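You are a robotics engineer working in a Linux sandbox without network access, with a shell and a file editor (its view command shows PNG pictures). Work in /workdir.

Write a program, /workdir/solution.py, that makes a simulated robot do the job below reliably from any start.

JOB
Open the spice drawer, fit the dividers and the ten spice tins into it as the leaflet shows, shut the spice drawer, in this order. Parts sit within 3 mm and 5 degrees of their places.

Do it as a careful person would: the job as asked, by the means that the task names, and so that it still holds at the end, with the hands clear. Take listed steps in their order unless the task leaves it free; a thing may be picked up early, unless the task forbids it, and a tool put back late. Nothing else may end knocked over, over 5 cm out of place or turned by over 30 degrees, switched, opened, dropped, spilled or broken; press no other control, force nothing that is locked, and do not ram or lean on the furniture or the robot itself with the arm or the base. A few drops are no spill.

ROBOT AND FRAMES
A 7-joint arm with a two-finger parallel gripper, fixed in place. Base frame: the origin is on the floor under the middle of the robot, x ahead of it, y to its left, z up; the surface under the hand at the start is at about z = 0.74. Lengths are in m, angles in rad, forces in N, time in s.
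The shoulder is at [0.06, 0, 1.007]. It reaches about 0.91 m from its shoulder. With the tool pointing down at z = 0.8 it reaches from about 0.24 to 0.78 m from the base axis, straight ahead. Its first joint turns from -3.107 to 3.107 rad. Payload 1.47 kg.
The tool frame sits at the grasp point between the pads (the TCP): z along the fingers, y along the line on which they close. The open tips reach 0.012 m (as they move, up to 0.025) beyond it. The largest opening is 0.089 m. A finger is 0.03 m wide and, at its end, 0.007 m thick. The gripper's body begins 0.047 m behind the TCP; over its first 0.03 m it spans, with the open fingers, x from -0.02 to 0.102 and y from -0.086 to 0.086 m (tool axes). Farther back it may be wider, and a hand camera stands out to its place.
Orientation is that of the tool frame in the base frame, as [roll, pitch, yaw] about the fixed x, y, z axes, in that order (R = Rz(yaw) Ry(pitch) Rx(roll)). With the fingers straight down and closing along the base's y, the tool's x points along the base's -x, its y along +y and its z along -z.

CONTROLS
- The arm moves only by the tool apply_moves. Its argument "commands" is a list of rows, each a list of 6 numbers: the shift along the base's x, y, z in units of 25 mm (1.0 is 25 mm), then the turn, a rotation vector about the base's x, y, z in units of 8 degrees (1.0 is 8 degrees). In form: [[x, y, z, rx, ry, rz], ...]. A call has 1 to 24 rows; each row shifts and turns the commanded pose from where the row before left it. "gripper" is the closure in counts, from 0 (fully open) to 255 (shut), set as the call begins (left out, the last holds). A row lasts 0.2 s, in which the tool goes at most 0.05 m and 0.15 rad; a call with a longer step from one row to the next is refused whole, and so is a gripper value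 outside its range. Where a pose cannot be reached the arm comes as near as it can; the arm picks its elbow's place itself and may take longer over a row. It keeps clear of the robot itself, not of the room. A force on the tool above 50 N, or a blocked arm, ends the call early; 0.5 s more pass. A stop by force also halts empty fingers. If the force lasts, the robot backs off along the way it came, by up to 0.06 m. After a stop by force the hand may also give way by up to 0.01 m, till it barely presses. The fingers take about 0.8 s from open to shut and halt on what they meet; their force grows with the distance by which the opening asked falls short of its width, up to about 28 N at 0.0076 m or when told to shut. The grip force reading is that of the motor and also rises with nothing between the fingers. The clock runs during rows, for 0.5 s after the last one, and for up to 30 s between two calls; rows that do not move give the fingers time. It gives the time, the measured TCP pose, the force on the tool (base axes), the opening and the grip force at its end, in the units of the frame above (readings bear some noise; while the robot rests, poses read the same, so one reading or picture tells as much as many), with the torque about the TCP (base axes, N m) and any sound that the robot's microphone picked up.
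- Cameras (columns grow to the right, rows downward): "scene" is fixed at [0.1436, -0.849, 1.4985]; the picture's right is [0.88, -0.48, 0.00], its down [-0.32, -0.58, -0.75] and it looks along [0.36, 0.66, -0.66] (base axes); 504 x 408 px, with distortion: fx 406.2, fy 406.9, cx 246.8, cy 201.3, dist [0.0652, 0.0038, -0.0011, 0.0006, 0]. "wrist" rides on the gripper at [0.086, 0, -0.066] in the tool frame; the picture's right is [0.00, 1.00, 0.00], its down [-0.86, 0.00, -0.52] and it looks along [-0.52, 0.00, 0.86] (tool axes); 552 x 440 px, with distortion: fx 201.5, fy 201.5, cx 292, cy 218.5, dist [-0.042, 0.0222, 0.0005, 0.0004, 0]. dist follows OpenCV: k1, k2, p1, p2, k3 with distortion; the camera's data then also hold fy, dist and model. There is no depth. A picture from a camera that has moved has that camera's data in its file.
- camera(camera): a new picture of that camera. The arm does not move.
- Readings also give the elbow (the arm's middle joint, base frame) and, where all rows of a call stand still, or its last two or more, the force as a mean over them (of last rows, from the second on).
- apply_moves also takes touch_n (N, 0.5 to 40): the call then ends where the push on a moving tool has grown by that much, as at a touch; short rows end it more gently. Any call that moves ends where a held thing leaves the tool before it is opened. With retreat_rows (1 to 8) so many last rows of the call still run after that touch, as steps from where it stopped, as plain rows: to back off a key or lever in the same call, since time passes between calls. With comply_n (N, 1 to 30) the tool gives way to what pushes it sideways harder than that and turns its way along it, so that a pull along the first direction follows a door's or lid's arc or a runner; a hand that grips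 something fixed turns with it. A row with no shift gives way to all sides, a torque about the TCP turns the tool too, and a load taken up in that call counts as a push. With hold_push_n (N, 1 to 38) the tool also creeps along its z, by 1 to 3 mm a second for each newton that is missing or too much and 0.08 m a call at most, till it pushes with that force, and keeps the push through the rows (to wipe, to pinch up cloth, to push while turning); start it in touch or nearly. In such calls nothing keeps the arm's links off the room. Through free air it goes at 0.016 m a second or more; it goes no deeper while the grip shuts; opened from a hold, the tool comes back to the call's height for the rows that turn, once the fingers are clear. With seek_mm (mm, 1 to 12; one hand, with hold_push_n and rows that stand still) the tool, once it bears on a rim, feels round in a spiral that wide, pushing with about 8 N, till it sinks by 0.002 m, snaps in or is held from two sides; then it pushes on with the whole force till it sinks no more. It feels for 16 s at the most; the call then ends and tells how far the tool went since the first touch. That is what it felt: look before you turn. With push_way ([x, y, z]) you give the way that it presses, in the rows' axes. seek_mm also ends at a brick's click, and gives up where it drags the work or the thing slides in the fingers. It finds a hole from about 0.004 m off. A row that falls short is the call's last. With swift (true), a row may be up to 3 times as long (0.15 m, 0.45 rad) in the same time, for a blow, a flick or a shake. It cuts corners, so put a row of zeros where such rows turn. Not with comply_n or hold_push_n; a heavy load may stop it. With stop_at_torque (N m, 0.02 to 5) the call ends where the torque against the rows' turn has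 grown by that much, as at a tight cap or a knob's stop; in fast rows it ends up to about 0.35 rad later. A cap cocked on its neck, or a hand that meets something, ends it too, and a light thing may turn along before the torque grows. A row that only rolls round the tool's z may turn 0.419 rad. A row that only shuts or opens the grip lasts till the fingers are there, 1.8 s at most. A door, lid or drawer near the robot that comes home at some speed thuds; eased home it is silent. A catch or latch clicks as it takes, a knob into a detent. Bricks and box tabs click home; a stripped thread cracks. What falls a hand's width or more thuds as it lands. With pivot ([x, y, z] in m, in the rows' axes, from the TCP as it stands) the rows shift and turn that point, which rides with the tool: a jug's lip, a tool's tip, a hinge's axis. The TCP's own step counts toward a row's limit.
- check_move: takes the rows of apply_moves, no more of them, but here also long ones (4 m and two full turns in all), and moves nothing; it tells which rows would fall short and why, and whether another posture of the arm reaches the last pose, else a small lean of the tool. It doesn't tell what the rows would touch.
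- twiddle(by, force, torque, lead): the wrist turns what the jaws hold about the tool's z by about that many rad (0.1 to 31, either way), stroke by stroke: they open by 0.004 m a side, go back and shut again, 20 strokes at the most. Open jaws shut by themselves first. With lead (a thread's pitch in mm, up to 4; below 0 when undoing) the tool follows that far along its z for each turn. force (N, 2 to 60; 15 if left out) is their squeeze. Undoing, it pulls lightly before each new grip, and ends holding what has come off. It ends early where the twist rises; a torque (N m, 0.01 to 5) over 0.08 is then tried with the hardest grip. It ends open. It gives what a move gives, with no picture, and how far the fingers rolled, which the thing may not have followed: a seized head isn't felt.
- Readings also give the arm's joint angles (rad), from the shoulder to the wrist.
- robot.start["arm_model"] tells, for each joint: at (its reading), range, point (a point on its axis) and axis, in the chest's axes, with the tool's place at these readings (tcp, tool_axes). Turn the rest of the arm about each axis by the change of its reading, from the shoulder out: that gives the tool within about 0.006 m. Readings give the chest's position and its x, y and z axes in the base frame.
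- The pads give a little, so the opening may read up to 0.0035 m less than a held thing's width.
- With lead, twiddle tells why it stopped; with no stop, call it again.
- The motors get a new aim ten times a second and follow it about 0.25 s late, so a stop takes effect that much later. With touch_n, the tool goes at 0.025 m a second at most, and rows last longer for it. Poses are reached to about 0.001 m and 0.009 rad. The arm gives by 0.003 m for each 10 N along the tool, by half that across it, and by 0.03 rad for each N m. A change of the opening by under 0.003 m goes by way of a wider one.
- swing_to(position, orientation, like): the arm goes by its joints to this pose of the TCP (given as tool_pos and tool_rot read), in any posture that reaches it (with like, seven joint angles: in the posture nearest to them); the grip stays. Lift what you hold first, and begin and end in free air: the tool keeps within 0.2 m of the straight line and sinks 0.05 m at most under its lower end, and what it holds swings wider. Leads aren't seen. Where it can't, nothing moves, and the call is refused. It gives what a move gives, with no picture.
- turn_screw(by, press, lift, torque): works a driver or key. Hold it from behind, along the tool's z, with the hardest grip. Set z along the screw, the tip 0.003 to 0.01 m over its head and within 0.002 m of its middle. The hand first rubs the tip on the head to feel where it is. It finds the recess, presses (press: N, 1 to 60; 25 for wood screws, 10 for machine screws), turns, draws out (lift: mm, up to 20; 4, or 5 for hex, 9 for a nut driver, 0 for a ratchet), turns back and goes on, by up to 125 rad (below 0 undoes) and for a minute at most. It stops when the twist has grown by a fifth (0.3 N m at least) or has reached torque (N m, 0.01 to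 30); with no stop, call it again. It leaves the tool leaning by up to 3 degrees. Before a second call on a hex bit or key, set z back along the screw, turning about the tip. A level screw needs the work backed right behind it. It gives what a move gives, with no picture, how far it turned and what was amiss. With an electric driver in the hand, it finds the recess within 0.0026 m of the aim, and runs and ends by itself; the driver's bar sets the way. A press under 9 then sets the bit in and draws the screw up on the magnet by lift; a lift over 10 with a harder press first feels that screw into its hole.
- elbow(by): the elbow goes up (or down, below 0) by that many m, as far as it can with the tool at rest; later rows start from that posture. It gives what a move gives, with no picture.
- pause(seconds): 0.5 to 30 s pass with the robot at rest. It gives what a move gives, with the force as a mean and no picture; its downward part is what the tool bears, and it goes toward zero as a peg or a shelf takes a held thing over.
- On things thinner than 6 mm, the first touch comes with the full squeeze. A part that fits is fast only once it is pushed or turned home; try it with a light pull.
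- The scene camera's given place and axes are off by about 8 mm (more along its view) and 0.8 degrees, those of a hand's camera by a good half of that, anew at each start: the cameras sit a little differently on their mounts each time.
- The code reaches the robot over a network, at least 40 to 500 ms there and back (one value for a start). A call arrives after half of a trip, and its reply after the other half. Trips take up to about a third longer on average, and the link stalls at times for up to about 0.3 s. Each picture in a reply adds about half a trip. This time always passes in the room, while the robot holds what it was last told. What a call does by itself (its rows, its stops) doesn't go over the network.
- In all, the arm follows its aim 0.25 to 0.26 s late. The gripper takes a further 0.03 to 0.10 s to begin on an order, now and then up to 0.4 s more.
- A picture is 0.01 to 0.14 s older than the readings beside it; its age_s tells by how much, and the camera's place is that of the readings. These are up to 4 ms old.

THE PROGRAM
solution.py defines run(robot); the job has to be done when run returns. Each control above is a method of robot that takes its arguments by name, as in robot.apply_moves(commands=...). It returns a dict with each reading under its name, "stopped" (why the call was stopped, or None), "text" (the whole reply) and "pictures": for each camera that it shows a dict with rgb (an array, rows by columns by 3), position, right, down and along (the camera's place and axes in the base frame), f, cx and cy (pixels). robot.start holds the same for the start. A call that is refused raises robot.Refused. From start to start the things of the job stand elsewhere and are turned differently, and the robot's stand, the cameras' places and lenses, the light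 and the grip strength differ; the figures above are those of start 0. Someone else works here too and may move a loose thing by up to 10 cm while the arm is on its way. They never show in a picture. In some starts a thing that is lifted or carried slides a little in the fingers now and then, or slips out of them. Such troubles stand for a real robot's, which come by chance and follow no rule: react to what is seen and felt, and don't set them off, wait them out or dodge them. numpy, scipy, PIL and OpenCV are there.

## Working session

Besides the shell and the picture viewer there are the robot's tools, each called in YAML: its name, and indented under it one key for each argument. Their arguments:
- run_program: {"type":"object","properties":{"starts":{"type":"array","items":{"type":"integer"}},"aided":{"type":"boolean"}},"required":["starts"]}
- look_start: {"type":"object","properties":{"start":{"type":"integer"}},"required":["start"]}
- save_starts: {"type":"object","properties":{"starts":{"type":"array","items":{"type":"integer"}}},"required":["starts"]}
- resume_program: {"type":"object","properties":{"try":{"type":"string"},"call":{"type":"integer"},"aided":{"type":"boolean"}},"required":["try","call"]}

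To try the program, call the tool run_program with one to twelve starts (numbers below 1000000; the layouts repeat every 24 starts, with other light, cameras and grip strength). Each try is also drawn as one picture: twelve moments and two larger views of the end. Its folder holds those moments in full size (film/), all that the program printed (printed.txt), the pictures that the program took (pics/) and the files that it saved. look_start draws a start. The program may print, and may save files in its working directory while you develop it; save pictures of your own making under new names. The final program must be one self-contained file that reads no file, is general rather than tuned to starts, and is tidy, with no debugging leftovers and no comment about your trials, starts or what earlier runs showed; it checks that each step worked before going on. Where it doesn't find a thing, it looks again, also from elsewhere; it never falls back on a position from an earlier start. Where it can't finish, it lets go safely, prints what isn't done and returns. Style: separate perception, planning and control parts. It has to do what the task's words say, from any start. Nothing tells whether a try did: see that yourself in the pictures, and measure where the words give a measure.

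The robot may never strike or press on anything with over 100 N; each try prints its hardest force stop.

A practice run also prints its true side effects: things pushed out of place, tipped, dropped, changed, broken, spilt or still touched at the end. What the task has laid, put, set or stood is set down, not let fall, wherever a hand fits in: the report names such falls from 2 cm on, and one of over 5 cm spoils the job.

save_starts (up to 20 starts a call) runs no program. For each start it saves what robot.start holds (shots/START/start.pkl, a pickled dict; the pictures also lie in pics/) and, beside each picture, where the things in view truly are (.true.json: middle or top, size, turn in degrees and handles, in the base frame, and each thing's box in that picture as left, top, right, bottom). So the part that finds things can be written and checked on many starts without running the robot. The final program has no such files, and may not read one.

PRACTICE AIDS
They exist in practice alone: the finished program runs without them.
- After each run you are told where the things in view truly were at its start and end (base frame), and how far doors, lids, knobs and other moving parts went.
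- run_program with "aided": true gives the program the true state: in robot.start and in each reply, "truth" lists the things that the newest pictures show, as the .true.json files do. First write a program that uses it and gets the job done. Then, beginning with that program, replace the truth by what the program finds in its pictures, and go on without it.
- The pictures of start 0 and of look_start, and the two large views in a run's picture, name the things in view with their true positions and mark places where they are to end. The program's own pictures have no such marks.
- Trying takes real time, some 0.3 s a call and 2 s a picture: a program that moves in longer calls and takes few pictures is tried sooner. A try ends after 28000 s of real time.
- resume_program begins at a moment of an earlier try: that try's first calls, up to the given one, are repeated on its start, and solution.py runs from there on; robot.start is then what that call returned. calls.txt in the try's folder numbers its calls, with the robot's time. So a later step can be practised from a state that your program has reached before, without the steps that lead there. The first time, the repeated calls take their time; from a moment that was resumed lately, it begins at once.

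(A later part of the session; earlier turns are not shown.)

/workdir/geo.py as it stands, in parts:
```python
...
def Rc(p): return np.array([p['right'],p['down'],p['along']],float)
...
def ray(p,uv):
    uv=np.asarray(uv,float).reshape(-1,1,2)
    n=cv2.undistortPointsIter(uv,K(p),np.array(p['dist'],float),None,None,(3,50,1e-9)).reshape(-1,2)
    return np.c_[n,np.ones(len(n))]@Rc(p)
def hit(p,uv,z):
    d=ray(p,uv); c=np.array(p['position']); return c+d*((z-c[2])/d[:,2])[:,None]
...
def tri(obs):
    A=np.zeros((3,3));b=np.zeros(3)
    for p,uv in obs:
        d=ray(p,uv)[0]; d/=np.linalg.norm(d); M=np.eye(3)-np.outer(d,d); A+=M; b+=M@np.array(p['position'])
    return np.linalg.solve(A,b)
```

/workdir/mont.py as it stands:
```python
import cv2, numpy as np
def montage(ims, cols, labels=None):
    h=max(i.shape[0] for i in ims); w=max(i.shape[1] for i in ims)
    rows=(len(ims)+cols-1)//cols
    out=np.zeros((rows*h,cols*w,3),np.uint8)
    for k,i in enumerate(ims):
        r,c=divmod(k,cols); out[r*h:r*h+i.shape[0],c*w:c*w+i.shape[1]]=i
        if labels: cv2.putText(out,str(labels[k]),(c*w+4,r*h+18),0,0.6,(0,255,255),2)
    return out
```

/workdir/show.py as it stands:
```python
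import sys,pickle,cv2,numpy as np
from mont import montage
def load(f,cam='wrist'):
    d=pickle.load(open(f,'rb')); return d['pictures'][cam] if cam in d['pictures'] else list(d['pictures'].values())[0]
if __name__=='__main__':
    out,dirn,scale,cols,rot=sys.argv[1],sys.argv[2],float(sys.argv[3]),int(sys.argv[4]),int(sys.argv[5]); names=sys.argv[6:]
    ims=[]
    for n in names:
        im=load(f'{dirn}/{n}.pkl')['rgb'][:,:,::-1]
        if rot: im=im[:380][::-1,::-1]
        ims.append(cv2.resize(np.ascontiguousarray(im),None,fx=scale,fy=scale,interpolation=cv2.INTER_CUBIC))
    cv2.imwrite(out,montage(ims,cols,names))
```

View /workdir/runs/004_start22/film.png

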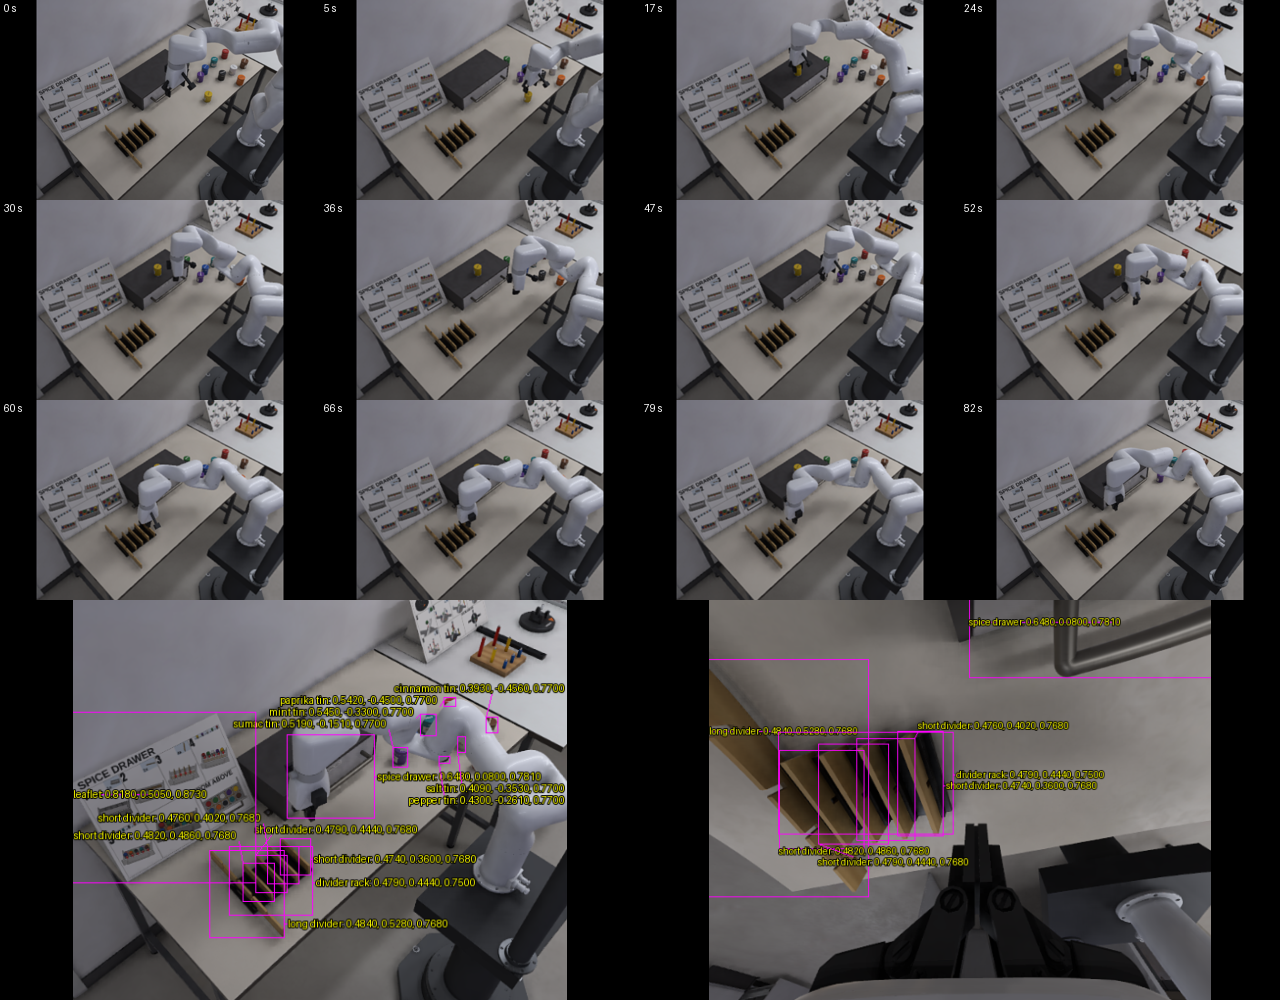

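```bash
cd /workdir; cat > explib.py <<'E'
import numpy as np, pickle, os
from scipy.spatial.transform import Rotation as Rot
def Rz(a): return Rot.from_euler('z',a).as_matrix()
def Ry(a): return Rot.from_euler('y',a).as_matrix()
DOWN=np.diag([-1.,1,-1])
wrap=lambda a:(a+np.pi)%(2*np.pi)-np.pi
def az(p): return np.arctan2(p[1],p[0]-0.06)
def down(yaw=0,lean=0,way=0):
    return Rz(way)@Ry(-lean)@Rz(yaw-way)@DOWN
def split(R):
    z=R[:,2]; ax=np.cross([0,0,-1.],z); s=np.linalg.norm(ax); tilt=ax/s*np.arctan2(s,-z[2]) if s>1e-9 else np.zeros(3)
    F=Rot.from_rotvec(-tilt).as_matrix()@R
    return np.arctan2(-F[1,0],-F[0,0]),tilt
class A:
    def __init__(s,robot):
        s.r=robot; s.last=robot.start
    @property
    def p(s): return np.array(s.last['tool_pos'],float)
    @property
    def R(s): return Rot.from_euler('xyz',s.last['tool_rot']).as_matrix()
    def rows(s,p,R,v=0.04,w=0.13):
        p=np.array(p,float); p0=s.p; y0,t0=split(s.R); y1,t1=split(R)
        q7=s.last['joint angles'][6]
        tw0=q7+wrap(az(p0)-y0-np.pi-q7); tw1=wrap(az(p)-y1-np.pi)
        dy=wrap(az(p)-az(p0))-(tw1-tw0)
        n=int(max(1,np.ceil(np.linalg.norm(p-p0)/v),np.ceil((abs(dy)+np.linalg.norm(t1-t0))/w)))
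        Rs=[Rot.from_rotvec(t0+(t1-t0)*i/n).as_matrix()@down(y0+dy*i/n) for i in range(n+1)]
        return [[float(x) for x in np.r_[(p-p0)/n/0.025,Rot.from_matrix(Rs[i+1]@Rs[i].T).as_rotvec()/np.radians(8)]] for i in range(n)]
    def go(s,p,R=None,v=0.04,w=0.13,show=True,**k):
        R=s.goal if R is None else R; s.goal=R
        rows=s.rows(p,R,v,w)
        for i in range(0,len(rows),24):
            s.last=s.r.apply_moves(commands=rows[i:i+24],**k)
            if s.last['stopped']: break
        e=s.p-p; er=Rot.from_matrix(s.R@R.T).as_rotvec()
        if show: print('go',np.round(p,4),'err',np.round(e*1e3,1),np.round(np.degrees(er),2),(s.last['stopped'] or '')[:40],'F',s.last['wrist_force'],'w',s.last['width'],'q',np.round(s.last['joint angles'],2)[[0,2,4,6]])
        return s.last
    def grip(s,g,n=1):
        s.last=s.r.apply_moves(commands=[[0]*6]*n,gripper=g); print('grip',g,s.last['width'],s.last['gripper_force'],s.last['tool_pos'],s.last['wrist_force']); return s.last
    def pic(s,name,cam='wrist'):
        r=s.r.camera(camera=cam)
        d=dict(r); d['last']={k:v for k,v in s.last.items() if k!='pictures'}
        pickle.dump(d,open(f'{name}.pkl','wb')); return r
def exact(a,p,R=None,n=1,**k):
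    a.go(p,R,**k)
    for i in range(n): a.go(p,R)
np.set_printoptions(suppress=True,linewidth=200)
E
cat explib.py > solution.py; cat >> solution.py <<'E'
def run(robot):
    a=A(robot)
    T={t['name']:t for t in robot.start['truth']}
    d=T['spice drawer']; h=np.array(d['handles'][0]); ax=-np.array(d['axis']); ax/=np.linalg.norm(ax); yaw=np.arctan2(ax[1],ax[0]); M=Rz(yaw)
    W=lambda x,y,z: np.r_[(h+M@np.array([x,y,0]))[:2],z]
    now=lambda:[t['now'] for t in a.last['truth'] if t['name']=='spice drawer']
    for n,t in T.items():
        if n.endswith('tin'):
            q=M.T@(np.array(t['centre'])-h)
            if abs(q[1])<0.2 and q[0]>-0.22:
                c=np.array(t['centre'])
                exact(a,[c[0],c[1],0.87],down(yaw-np.pi/2),gripper=40); a.pic('t0')
                exact(a,[c[0],c[1],0.80]); a.pic('t1'); a.grip(255); a.pic('t2')
                a.go([c[0],c[1],0.94]); a.pic('t3'); a.go(W(0.12,0.0,0.94)); a.go(W(0.12,0.0,0.88),v=0.01,touch_n=4); a.grip(40); a.go(a.p+[0,0,0.08])
    a.go(W(-0.05,0,0.95),down(yaw-np.pi/2))
    rng=np.random.default_rng(0); log=[]
    for size in [0,0.0002,0.0005,0.001,0.003,0.01,0.03]:
        for i in range(6):
            dp=rng.normal(size=3); dp*=size/np.linalg.norm(dp); p0,R0=a.p,a.R
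            a.last=robot.apply_moves(commands=[[float(x) for x in dp/0.025]+[0,0,0]])
            print('noise',size,np.round(dp*1e3,2),np.round((a.p-p0-dp)*1e3,2),np.round(np.degrees(Rot.from_matrix(a.R@R0.T).as_rotvec()),2))
    for size in [0.1,0.3,1,3]:
        for i in range(4):
            p0,R0=a.p,a.R
            a.last=robot.apply_moves(commands=[[0,0,0,0,0,size/8*(-1)**i]])
            print('noiseR',size*(-1)**i,np.round((a.p-p0)*1e3,2),np.round(np.degrees(Rot.from_matrix(a.R@R0.T).as_rotvec()),2))
    a.go(W(-0.03,0,0.9),down(yaw-np.pi/2,0.45,yaw),gripper=150); a.pic('h0')
    z=a.goal[:,2]; g=W(0,0,0.798)-0.008*z
    exact(a,g-0.04*z); a.pic('h1')
    exact(a,g,v=0.01); a.grip(255); a.pic('h2')
    for x in [0.02,0.06,0.1,0.14,0.165]:
        a.go(g-ax*x,v=0.01); print(now())
    a.go(g-ax*0.19,v=0.005,touch_n=6); print(now())
    a.grip(150); a.go(a.p-0.08*z); print(now()); a.pic('o0'); a.pic('s0','scene')
    a.go(W(-0.05,0.05,0.93),down(yaw-0.1),gripper=0); a.pic('o1')
    a.go(W(-0.05,0.11,0.88),down(yaw)); a.pic('o2')
    a.go(W(-0.08,0.0,0.95),down(yaw-np.pi/2)); a.pic('o3')
    a.go(W(-0.065,-0.13,0.87),down(yaw-np.pi/2)); a.pic('o4')
    a.go(W(-0.065,0.05,0.87),down(yaw-np.pi/2)); a.pic('o5')
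    a.go(W(-0.1,0.0,0.93),down(yaw+np.pi)); a.pic('o6')
    a.go(W(-0.12,0.1,0.88),down(yaw+np.pi)); a.pic('o7')
    a.go(W(-0.12,-0.1,0.88),down(yaw+np.pi)); a.pic('o8')
    a.go(W(-0.065,0.13,0.87),down(yaw+np.pi*.5)); a.pic('o9')
    a.go(W(-0.065,0.0,0.95),down(yaw+np.pi*.5)); a.pic('o10')
    a.go(W(-0.065,0.0,0.84),gripper=255);
    a.go(W(-0.065,0.0,0.75),v=0.005,touch_n=3); a.pic('o11'); a.go(W(-0.065,0.0,0.9))
E
```

```text
(no output)
```

run_program:
  starts: [22]
  aided: true

```text
start 22: the program ran to its end; ended at 119 s after 116 calls; force stops 0; side effects: none; picture: runs/005_start22/film.png
truly, at the start (base frame, m): spice drawer middle [0.648, 0.08, 0.781], slid to 0.0 (shut 0.0, open 0.175); long divider middle [0.484, 0.528, 0.768], turned -4.0 degrees; short divider middle [0.482, 0.486, 0.768], turned -4.0 degrees; short divider middle [0.479, 0.444, 0.768], turned -4.0 degrees; short divider middle [0.476, 0.402, 0.768], turned -4.0 degrees; short divider middle [0.474, 0.36, 0.768], turned -4.0 degrees; paprika tin middle [0.542, -0.45, 0.77], turned 34.0 degrees; basil tin middle [0.682, -0.206, 0.77], turned 97.0 degrees; salt tin middle [0.409, -0.353, 0.77], turned 158.0 degrees; sumac tin middle [0.519, -0.151, 0.77], turned 132.0 degrees; curry tin middle [0.38, -0.052, 0.77], turned 116.0 degrees; poppy seed tin middle [0.541, -0.227, 0.77], turned 105.0 degrees; turmeric tin middle [0.321, -0.308, 0.77], turned 62.0 degrees; pepper tin middle [0.43, -0.261, 0.77], turned 68.0 degrees; mint tin middle [0.545, -0.33, 0.77], turned -120.0 degrees; cinnamon tin middle [0.393, -0.456, 0.77], turned -66.0 degrees
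truly, at the end (base frame, m): spice drawer middle [0.473, 0.08, 0.781], slid to 0.175 (shut 0.0, open 0.175); long divider middle [0.484, 0.528, 0.768], turned -4.0 degrees; short divider middle [0.482, 0.486, 0.768], turned -4.0 degrees; short divider middle [0.479, 0.444, 0.768], turned -4.0 degrees; short divider middle [0.476, 0.402, 0.768], turned -4.0 degrees; short divider middle [0.474, 0.36, 0.768], turned -4.0 degrees; salt tin middle [0.409, -0.353, 0.77], turned 158.0 degrees; sumac tin middle [0.519, -0.151, 0.77], turned 132.0 degrees; curry tin middle [0.677, 0.081, 0.884], turned 116.0 degrees; turmeric tin middle [0.321, -0.308, 0.77], turned 62.0 degrees; cinnamon tin middle [0.393, -0.456, 0.77], turned -66.0 degrees; divider rack middle [0.479, 0.444, 0.75], turned -94.0 degrees
truly, parts that move: spice drawer slides from 0 (shut) to 175 (open) mm: 0 at the start, 0 to 175 on the way, 175 at the end
go [0.4925 0.08   0.8052] err [-1.3  0.5 -0. ] [ 0.   -0.03  0.13]  F [1.6, 5.7, 1.4] w 0.0147 q [ 0.64 -0.6  -1.03 -0.47]
[0.0623]
go [0.4525 0.08   0.8052] err [-0.4  0.4  0.2] [ 0.   -0.03  0.13]  F [2.1, 5.9, -0.7] w 0.0147 q [ 0.74 -0.73 -1.44 -0.11]
[0.1016]
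go [0.4125 0.08   0.8052] err [0.2 0.4 0.1] [-0.17  0.08  0.01]  F [0.5, 5.3, 3.2] w 0.0147 q [ 0.73 -0.71 -1.59  0.02]
[0.1409]
go [0.3875 0.08   0.8052] err [0.7 0.3 0.1] [-0.17  0.08  0.01]  F [2.1, 6.0, 3.0] w 0.0147 q [ 0.72 -0.69 -1.63  0.03]
[0.1655]
go [0.3625 0.08   0.8052] err [16.1  0.4 -0. ] [-0.11  0.08  0.07] stopped in row 4: the force on the tool  F [2.6, 5.5, 0.4] w 0.0147 q [ 0.7  -0.68 -1.63  0.02]
[0.175]
grip 150 0.0364 0.0 [0.3786, 0.0804, 0.8051] [0.0, -0.8, -0.6]
go [0.3438 0.0804 0.8771] err [-0.6 -2.3 -3.4] [ 0.17  0.02 -0.27]  F [0.8, -0.3, -0.3] w 0.0364 q [ 0.72 -0.58 -1.02 -0.55]
[0.175]
go [0.506 0.13  0.93 ] err [1.2 0.4 2.8] [-0.1  -0.05  0.14]  F [0.6, -0.6, 0.2] w 0.0887 q [ 1.98 -1.58 -0.47 -2.41]
go [0.506 0.19  0.88 ] err [-0.7  0.1  1.2] [ 0.09  0.17 -0.21]  F [0.1, -0.7, 0.3] w 0.0887 q [ 2.34 -1.83 -0.58 -2.32]
go [0.476 0.08  0.95 ] err [-0.7 -0.4 -1.1] [0.11 0.09 0.13]  F [-0.4, -0.8, 0.1] w 0.0887 q [ 1.36 -1.09 -0.31 -1.14]
go [ 0.491 -0.05   0.87 ] err [-0.7  1.8 -2. ] [-0.17  0.02  0.24]  F [0.8, 0.7, 0.9] w 0.0887 q [ 1.56 -1.65 -0.33 -1.44]
go [0.491 0.13  0.87 ] err [-0.2  0.   0.4] [-0.23 -0.09 -0.1 ]  F [0.3, 0.3, 0.0] w 0.0887 q [ 2.14 -1.82 -0.35 -1.02]
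go [0.456 0.08  0.93 ] err [-0.4 -1.3  2.6] [-0.09 -0.23 -0.4 ]  F [0.2, -0.8, -0.1] w 0.0887 q [ 2.06 -1.97  0.53 -0.22]
go [0.436 0.18  0.88 ] err [ 3.1  1.1 -2. ] [-0.21 -0.11  0.11]  F [0.5, -0.3, 0.2] w 0.0887 q [ 2.05 -1.67  0.62 -0.03]
go [ 0.436 -0.02   0.88 ] err [-1.8 -3.   3. ] [0.38 0.29 0.17]  F [0.1, -0.1, 0.1] w 0.0887 q [ 1.94 -2.04  0.49 -0.45]
go [0.491 0.21  0.87 ] err [ 1.4  3.6 -1.5] [-0.17  0.09 -0.3 ]  F [0.4, -0.6, 0.8] w 0.0887 q [ 1.73 -1.48  0.91  1.4 ]
go [0.491 0.08  0.95 ] err [-0.4 -1.1 -1.2] [ 0.06  0.09 -0.01]  F [0.5, 0.0, 0.1] w 0.0887 q [ 1.73 -1.8   0.72  1.19]
go [0.491 0.08  0.84 ] err [-2.1 -2.6 -0.9] [-0.   -0.21 -0.01]  F [0.1, 0.4, -0.7] w 0.0001 q [ 1.59 -1.5   0.89  1.11]
go [0.491 0.08  0.75 ] err [-0.   0.5 36.3] [-0.   -0.09 -0.01] stopped in row 13: the force on the tool F [0.6, 0.3, -0.1] w 0.0001 q [ 1.47 -1.31  1.02  1.05]
go [0.491 0.08  0.9  ] err [-0.9 -1.  -3.2] [-0.    0.09  0.1 ]  F [-0.3, 0.1, -1.3] w 0.0001 q [ 1.68 -1.67  0.78  1.17]
```

```bash
cd /workdir; R=$(ls -d runs/* | tail -1); cut -c1-170 $R/printed.txt | head -96;  python show.py pics/a.png $R 1.7 2 1 o1 o2 o4 o7
```

```text
go [ 0.38  -0.052  0.87 ] err [2.2 0.1 0.9] [-0.   -0.09 -0.22]  F [0.1, 0.1, -0.2] w 0.0748 q [ 0.15 -0.32 -0.15 -1.61]
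go [ 0.38  -0.052  0.87 ] err [-0.1 -0.2 -0.1] [ 0.   -0.09  0.41]  F [0.8, 0.2, 0.2] w 0.0748 q [ 0.15 -0.32 -0.16 -1.62]
go [ 0.38  -0.052  0.8  ] err [-2.1 -1.7  0.7] [ 0.12  0.38 -0.22]  F [0.0, -0.5, -0.7] w 0.0748 q [ 0.17 -0.36 -0.11 -1.66]
go [ 0.38  -0.052  0.8  ] err [-0.1  0.4 -0.1] [-0.29 -0.09 -0.1 ]  F [0.9, 0.1, -0.5] w 0.0748 q [ 0.17 -0.35 -0.12 -1.64]
grip 255 0.0447 25.8 [0.3799, -0.0516, 0.8001] [0.4, 0.0, -0.5]
go [ 0.38  -0.052  0.94 ] err [ 0.4  0.4 -1.2] [ 0.   -0.09  0.3 ]  F [-0.2, -0.1, -1.0] w 0.0447 q [ 0.15 -0.29 -0.15 -1.6 ]
go [0.676 0.08  0.94 ] err [-1.7  0.4 -3.7] [ 0.    0.03 -0.1 ]  F [0.2, 0.4, 0.2] w 0.0447 q [ 0.25 -0.17  0.09 -1.49]
go [0.676 0.08  0.88 ] err [ 0.8  0.9 34.1] [ 0.    0.03 -0.1 ] stopped in row 4: the force on the tool  F [-0.3, -1.2, 0.2] w 0.0447 q [ 0.25 -0.16  0.09 -1.49]
grip 40 0.0748 0.1 [0.6768, 0.081, 0.9141] [-0.2, 0.0, -0.6]
go [0.6768 0.081  0.9941] err [ 2.1  1.3 -2. ] [ 0.    0.03 -0.1 ]  F [0.9, 0.2, -0.8] w 0.0748 q [ 0.24 -0.16  0.08 -1.48]
go [0.506 0.08  0.95 ] err [-0.4 -2.8  1.5] [ 0.   -0.32  0.41]  F [0.0, 1.3, 0.4] w 0.0748 q [ 0.3  -0.13 -0.01 -1.4 ]
noise 0 [ 0. -0.  0.] [0.2 0.1 0. ] [-0.    0.23 -0.06]
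noise 0 [ 0. -0.  0.] [0.1 0.  0.1] [0. 0. 0.]
noise 0 [ 0.  0. -0.] [0. 0. 0.] [0. 0. 0.]
noise 0 [-0. -0.  0.] [0. 0. 0.] [0. 0. 0.]
noise 0 [-0. -0. -0.] [0. 0. 0.] [0. 0. 0.]
noise 0 [-0. -0. -0.] [0. 0. 0.] [0. 0. 0.]
noise 0.0002 [ 0.07  0.18 -0.02] [-0.27 -0.08  1.12] [0. 0. 0.]
noise 0.0002 [ 0.18 -0.09  0.05] [-1.18 -0.91  0.15] [0. 0. 0.]
noise 0.0002 [ 0.15  0.02 -0.13] [-0.25  0.08  0.03] [0. 0. 0.]
noise 0.0002 [-0.18 -0.09  0.04] [-0.22  1.09 -0.04] [0. 0. 0.]
noise 0.0002 [-0.19 -0.04 -0.03] [-0.01 -0.26  1.13] [0. 0. 0.]
noise 0.0002 [0.16 0.06 0.1 ] [-0.26  0.04 -1.1 ] [0. 0. 0.]
noise 0.0005 [-0.32 -0.06  0.38] [-1.08  0.06  0.42] [0. 0. 0.]
noise 0.0005 [ 0.3  -0.25  0.31] [-0.3   0.25 -0.41] [0. 0. 0.]
noise 0.0005 [0.43 0.25 0.08] [ 1.17 -0.65  0.12] [0. 0. 0.]
noise 0.0005 [-0.06  0.3   0.4 ] [-0.44 -0.7   0.7 ] [0. 0. 0.]
noise 0.0005 [0.4  0.29 0.08] [ 0.    0.31 -0.28] [0. 0. 0.]
noise 0.0005 [-0.44 -0.    0.24] [ 0.44 -0.1  -0.24] [0. 0. 0.]
noise 0.001 [-0.91  0.28  0.3 ] [-0.09  0.92  0.1 ] [0. 0. 0.]
noise 0.001 [ 0.46 -0.78 -0.43] [ 0.24 -0.02  0.73] [0. 0. 0.]
noise 0.001 [-0.2  -0.55  0.81] [ 0.2   0.35 -0.01] [0. 0. 0.]
noise 0.001 [-0.76  0.51 -0.4 ] [ 0.26  0.29 -0.5 ] [0. 0. 0.]
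noise 0.001 [0.73 0.61 0.29] [-0.13  0.29  0.51] [0. 0. 0.]
noise 0.001 [-0.95  0.02  0.3 ] [-0.55 -0.12 -0.3 ] [0. 0. 0.]
noise 0.003 [ 1.39 -0.85  2.52] [-0.19 -0.75 -0.72] [0. 0. 0.]
noise 0.003 [-2.27 -1.14  1.6 ] [ 0.67 -0.66  1.  ] [0. 0. 0.]
noise 0.003 [0.07 2.99 0.28] [-0.27  0.71  0.62] [0. 0. 0.]
noise 0.003 [-1.44 -0.86 -2.49] [ 0.44  0.76 -0.91] [0. 0. 0.]
noise 0.003 [-2.49  1.23  1.13] [ 0.19 -0.43 -0.43] [0. 0. 0.]
noise 0.003 [ 1.72 -1.    2.24] [-0.32  0.8   0.16] [0. 0. 0.]
noise 0.01 [-1.73  9.5  -2.61] [ 0.83 -1.5   0.51] [0. 0. 0.]
noise 0.01 [-5.7   1.93  7.99] [-0.7  -0.53 -0.39] [0. 0. 0.]
noise 0.01 [ 1.09 -3.98 -9.11] [ 0.11 -1.72  0.11] [-0.   -0.   -0.06]
noise 0.01 [-7.84  2.81  5.54] [-0.76  1.89  0.46] [0.   0.   0.11]
noise 0.01 [-1.18 -7.71  6.26] [1.38 0.91 0.04] [ 0.11 -0.06 -0.11]
noise 0.01 [-8.04 -4.48  3.9 ] [-0.66  0.38 -0.9 ] [-0.11  0.06  0.11]
noise 0.03 [-28.65   4.92  -7.41] [-0.35  0.88  1.31] [ 0.   -0.11  0.  ]
noise 0.03 [13.55 -9.39 25.06] [-0.05  0.09 -0.66] [0.11 0.12 0.  ]
noise 0.03 [ 11.87 -12.97  24.31] [0.23 0.07 1.59] [-0.06 -0.   -0.11]
noise 0.03 [13.52 15.71 21.69] [ 1.48 -1.51 -1.19] [-0.06 -0.    0.  ]
noise 0.03 [20.42 21.89  1.96] [0.08 0.11 0.74] [ 0.06  0.   -0.11]
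noise 0.03 [-26.31  -2.49 -14.19] [ 0.11  0.69 -1.11] [ 0.06 -0.23 -0.  ]
noiseR 0.1 [ 0.2 -0.2  0.2] [-0.    0.11  0.  ]
noiseR -0.1 [-1.  -1.  -1.2] [0. 0. 0.]
noiseR 0.1 [-0.4  1.   0.5] [0.   0.   0.11]
noiseR -0.1 [-1.  -0.8 -0.2] [-0.   -0.   -0.11]
noiseR 0.3 [0.1 0.1 0. ] [0. 0. 0.]
noiseR -0.3 [0. 0. 0.] [0. 0. 0.]
noiseR 0.3 [ 0.8  0.6 -0.1] [0.   0.   0.11]
noiseR -0.3 [-0.6 -0.9  0.2] [-0.   -0.   -0.11]
noiseR 1 [0.  0.1 0.8] [ 0.   -0.    1.15]
noiseR -1 [0.1 0.  0. ] [-0.    0.   -1.15]
noiseR 1 [-0.1  0.1  0. ] [-0.   -0.    0.92]
noiseR -1 [-0.4 -0.2 -0.8] [ 0.    0.   -0.92]
noiseR 3 [-0.1  0.3 -0.2] [-0.    0.    2.92]
noiseR -3 [ 0.  -0.1  0.1] [ 0.   -0.   -2.81]
noiseR 3 [0.  0.1 0. ] [-0.    0.    2.81]
noiseR -3 [ 0.   0.  -0.1] [ 0.   -0.   -3.09]
go [0.526 0.08  0.9  ] err [ 0.8  0.8 -0.9] [0.11 0.2  0.24]  F [0.1, 0.3, 0.1] w 0.037 q [ 0.23 -0.07 -0.29 -1.15]
go [0.5351 0.08   0.8412] err [ 0.8 -0.7  2.9] [-0.29 -0.21  0.13]  F [-0.1, -0.1, -0.6] w 0.037 q [ 0.21 -0.09 -0.53 -0.95]
go [0.5351 0.08   0.8412] err [-0.5 -0.7 -0.7] [ 0.06  0.2  -0.39]  F [-0.3, 0.7, -0.3] w 0.037 q [ 0.2  -0.09 -0.51 -0.95]
go [0.5525 0.08   0.8052] err [-0.1 -0.3  0.8] [0.11 0.2  0.01]  F [0.7, -0.4, 1.3] w 0.037 q [ 0.26 -0.18 -0.63 -0.85]
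go [0.5525 0.08   0.8052] err [0.2 0.6 0.8] [-0.29 -0.09  0.13]  F [-0.4, -0.3, 0.1] w 0.037 q [ 0.3  -0.22 -0.66 -0.82]
grip 255 0.0142 25.5 [0.5529, 0.0805, 0.8053] [2.2, -1.3, 0.6]
go [0.5325 0.08   0.8052] err [-0.   0.5  0.1] [ 0.11 -0.09  0.13]  F [2.2, 2.3, -0.4] w 0.0147 q [ 0.38 -0.31 -0.73 -0.75]
[0.0213]
go [0.4925 0.08   0.8052] err [-1.3  0.5 -0. ] [ 0.   -0.03  0.13]  F [1.6, 5.7, 1.4] w 0.0147 q [ 0.64 -0.6  -1.03 -0.47]
[0.0623]
go [0.4525 0.08   0.8052] err [-0.4  0.4  0.2] [ 0.   -0.03  0.13]  F [2.1, 5.9, -0.7] w 0.0147 q [ 0.74 -0.73 -1.44 -0.11]
[0.1016]
go [0.4125 0.08   0.8052] err [0.2 0.4 0.1] [-0.17  0.08  0.01]  F [0.5, 5.3, 3.2] w 0.0147 q [ 0.73 -0.71 -1.59  0.02]
[0.1409]
go [0.3875 0.08   0.8052] err [0.7 0.3 0.1] [-0.17  0.08  0.01]  F [2.1, 6.0, 3.0] w 0.0147 q [ 0.72 -0.69 -1.63  0.03]
[0.1655]
go [0.3625 0.08   0.8052] err [16.1  0.4 -0. ] [-0.11  0.08  0.07] stopped in row 4: the force on the tool  F [2.6, 5.5, 0.4] w 0.0147 q [ 0.7  -0.68 -1.63  0.02]
[0.175]
grip 150 0.0364 0.0 [0.3786, 0.0804, 0.8051] [0.0, -0.8, -0.6]
go [0.3438 0.0804 0.8771] err [-0.6 -2.3 -3.4] [ 0.17  0.02 -0.27]  F [0.8, -0.3, -0.3] w 0.0364 q [ 0.72 -0.58 -1.02 -0.55]
[0.175]
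go [0.506 0.13  0.93 ] err [1.2 0.4 2.8] [-0.1  -0.05  0.14]  F [0.6, -0.6, 0.2] w 0.0887 q [ 1.98 -1.58 -0.47 -2.41]
go [0.506 0.19  0.88 ] err [-0.7  0.1  1.2] [ 0.09  0.17 -0.21]  F [0.1, -0.7, 0.3] w 0.0887 q [ 2.34 -1.83 -0.58 -2.32]
go [0.476 0.08  0.95 ] err [-0.7 -0.4 -1.1] [0.11 0.09 0.13]  F [-0.4, -0.8, 0.1] w 0.0887 q [ 1.36 -1.09 -0.31 -1.14]
go [ 0.491 -0.05   0.87 ] err [-0.7  1.8 -2. ] [-0.17  0.02  0.24]  F [0.8, 0.7, 0.9] w 0.0887 q [ 1.56 -1.65 -0.33 -1.44]
go [0.491 0.13  0.87 ] err [-0.2  0.   0.4] [-0.23 -0.09 -0.1 ]  F [0.3, 0.3, 0.0] w 0.0887 q [ 2.14 -1.82 -0.35 -1.02]
go [0.456 0.08  0.93 ] err [-0.4 -1.3  2.6] [-0.09 -0.23 -0.4 ]  F [0.2, -0.8, -0.1] w 0.0887 q [ 2.06 -1.97  0.53 -0.22]
```

View /workdir/pics/a.png

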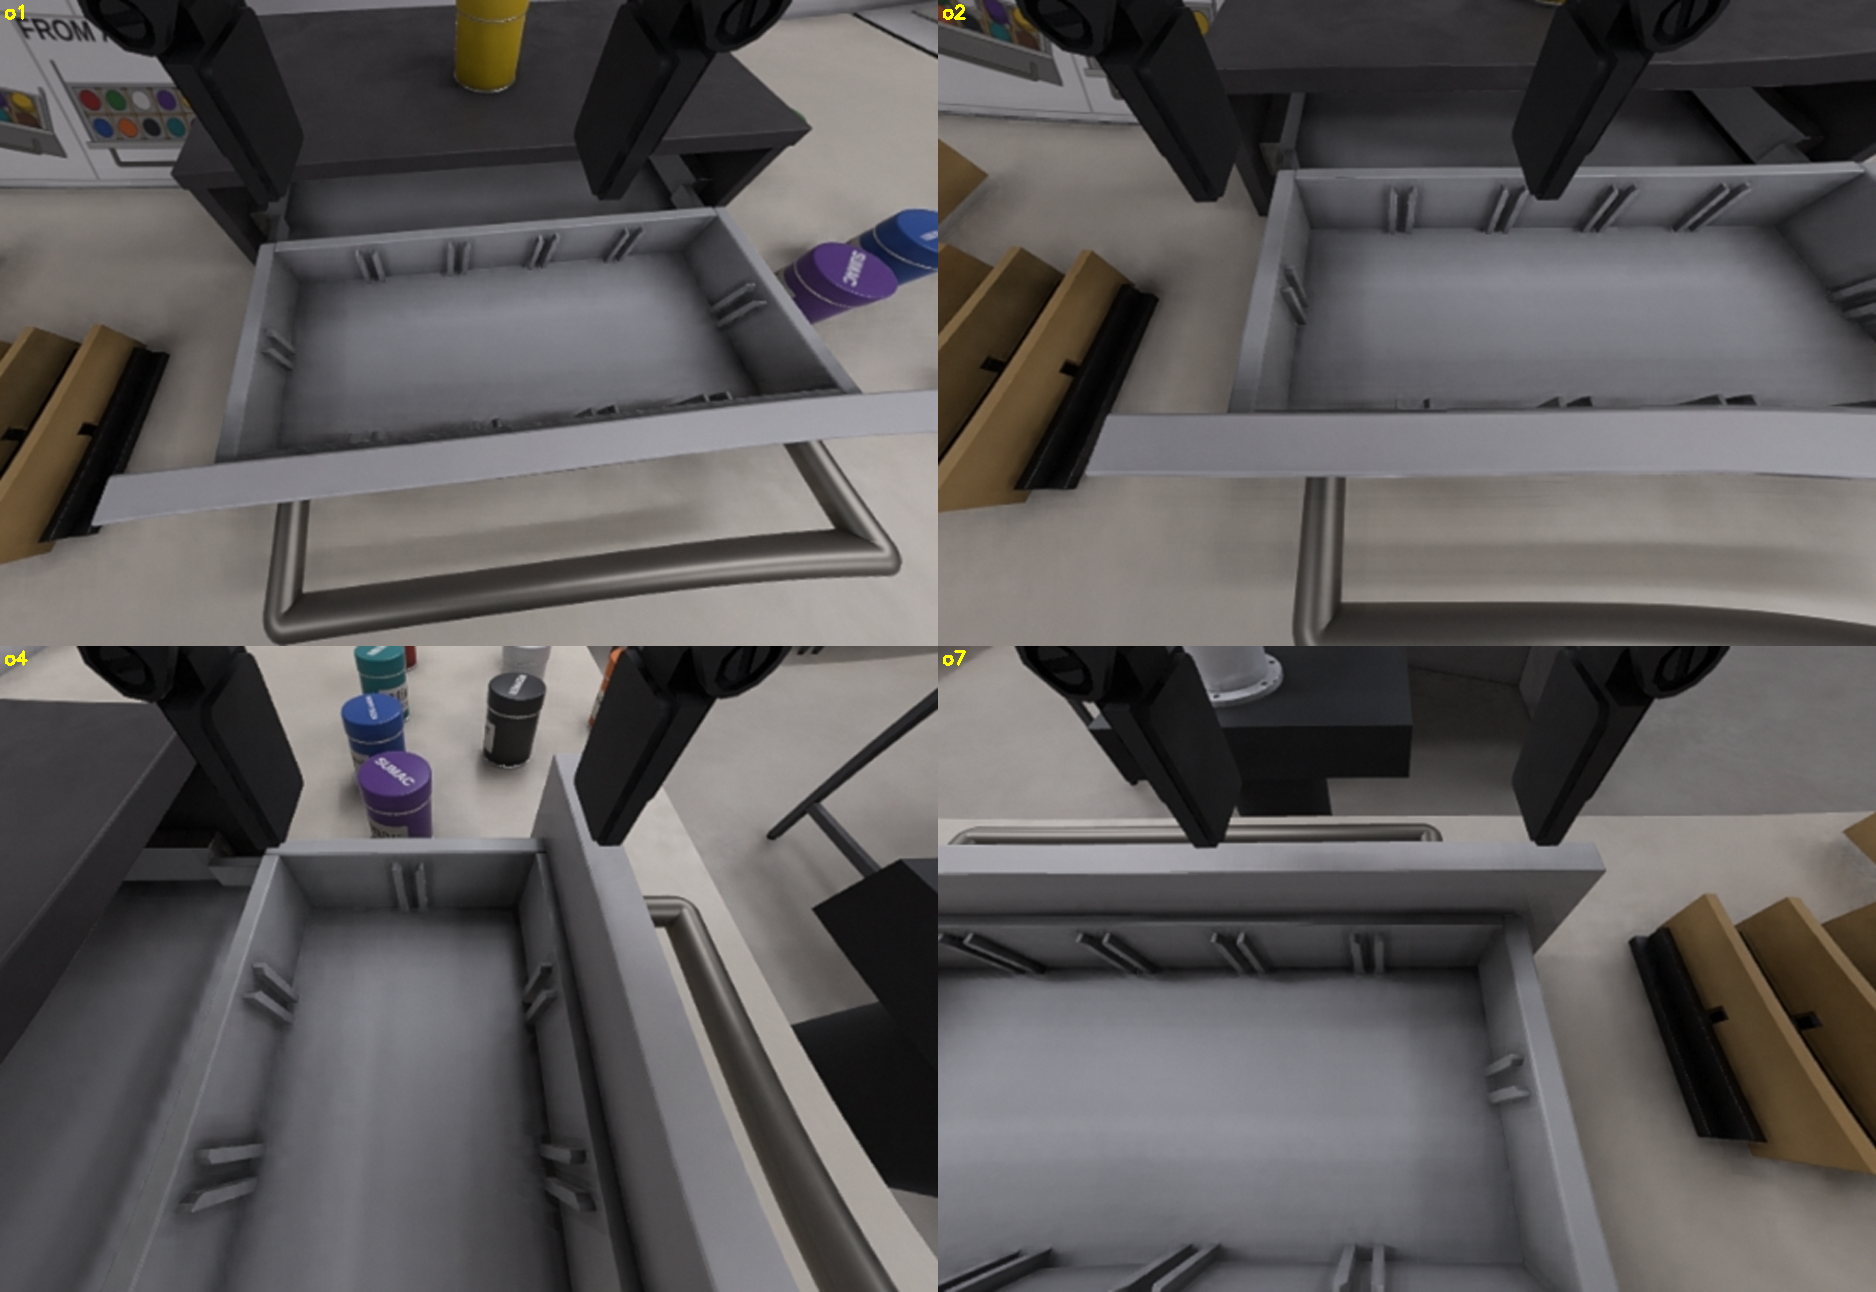

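```bash
cd /workdir; cat > calib_sift.py <<'E'
import numpy as np, cv2, pickle, glob, sys
from scipy.spatial.transform import Rotation as Rot
from scipy.optimize import least_squares
from geo import *
from show import load
def corr(p,x):
    q=dict(p); R=Rc(p); q['position']=np.array(p['position'])+x[:3]@R
    R2=Rot.from_rotvec(x[3:6]).as_matrix()@R; q['right'],q['down'],q['along']=R2; return q
def calib(P):
    sift=cv2.SIFT_create(contrastThreshold=0.015); F=[]
    for p in P:
        g=cv2.cvtColor(p['rgb'],cv2.COLOR_RGB2GRAY); m=np.ones(g.shape,np.uint8); m[350:]=0
        k,d=sift.detectAndCompute(g,m); F.append((np.array([a.pt for a in k])-0.25,d))
    M=[]
    for i in range(len(P)):
        for j in range(i):
            if np.linalg.norm(P[i]['position']-P[j]['position'])<0.03: continue
            mm=[a for a,b in cv2.BFMatcher().knnMatch(F[i][1],F[j][1],2) if a.distance<0.75*b.distance]
            if len(mm)>2: M.append((i,j,ray(P[i],F[i][0][[a.queryIdx for a in mm]])@Rc(P[i]).T,ray(P[j],F[j][0][[a.trainIdx for a in mm]])@Rc(P[j]).T))
    def res(x):
        Q=[corr(p,x) for p in P]; r=[]
        for i,j,a,b in M:
            a=a@Rc(Q[i]); b=b@Rc(Q[j]); a=a/np.linalg.norm(a,axis=1)[:,None]; b=b/np.linalg.norm(b,axis=1)[:,None]; t=Q[i]['position']-Q[j]['position']; t/=np.linalg.norm(t)
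            n1=np.cross(t,a); n2=np.cross(t,b)
            r.append(200*np.sum(n1*b,1)/np.sqrt((n1**2).sum(1)+(n2**2).sum(1)))
        return np.r_[np.concatenate(r),x[:3]/0.01,x[3:]/0.02]
    x=np.zeros(6)
    for s in [3,1,0.3]: x=least_squares(res,x,loss='cauchy',f_scale=s,x_scale=0.001).x
    r=res(x); print(len(r),(abs(r)<0.5).sum(),np.round(x*1e3,2)); return x
E
python -c "
from calib_sift import *
np.set_printoptions(suppress=True,precision=4,linewidth=200)
N=['o%d'%i for i in range(12)]
P={n:load(f'runs/005_start22/{n}.pkl') for n in N}
x=calib(list(P.values()))
P={n:corr(p,x) for n,p in P.items()}
def f(n,x,y):
    ox,oy={'o1':(0,0),'o2':(938,0),'o4':(0,646),'o7':(938,646)}[n]
    return P[n],(551-((x-ox+.5)/1.7-.5),379-((y-oy+.5)/1.7-.5))
h=np.array([0.556-0.175,0.08,0])
print('panel LB',tri([f('o1',108,477),f('o2',1105,415),f('o7',1605,871)])-h)
print('panel LF',tri([f('o1',95,526),f('o2',1085,473),f('o7',1596,843)])-h)
print('back outer L',tri([f('o1',260,243),f('o2',1279,169)])-h)
print('back outer R',tri([f('o1',724,206),f('o4',267,841)])-h)
print('back inner R',tri([f('o1',714,216),f('o4',278,853)])-h)
print('floor',hit(*f('o4',313,908),0.762)-h,hit(*f('o4',519,906),0.762)-h,hit(*f('o7',1479,967),0.762)-h)
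print('cab',hit(*f('o1',171,173),0.854)-h,hit(*f('o1',812,127),0.854)-h)
print('handle',hit(*f('o1',283,622),0.798)-h,hit(*f('o1',880,558),0.798)-h)
"; python -c "
import cv2,numpy as np
from show import load
from mont import montage
R='runs/005_start22'
def c(n,x0,y0,x1,y1,s):
    im=load(f'{R}/{n}.pkl')['rgb'][:380,:,::-1][::-1,::-1][y0:y1,x0:x1]; return cv2.resize(np.ascontiguousarray(im),None,fx=s,fy=s,interpolation=cv2.INTER_CUBIC)
cv2.imwrite('pics/a.png',montage([c('o11',0,0,552,380,1.3),c('o4',90,270,200,350,6),c('o3',0,0,552,380,1.3),c('o6',0,0,552,380,1.3)],2))
"
```

```text
1835 215 [ -2.1   -0.26   7.     5.19  -7.34 -10.04]
panel LB [0.0582 0.1899 0.8369]
panel LF [0.043  0.1907 0.8353]
back outer L [0.1942 0.1659 0.8083]
back outer R [ 0.1967 -0.1722  0.8029]
back inner R [ 0.2037 -0.184   0.7812]
floor [[ 0.1842 -0.1579  0.762 ]] [[ 0.0631 -0.1576  0.762 ]] [[0.0653 0.1574 0.762 ]]
cab [[0.217  0.2026 0.854 ]] [[ 0.2137 -0.2036  0.854 ]]
handle [[-0.      0.1286  0.798 ]] [[-0.0023 -0.1297  0.798 ]]
```

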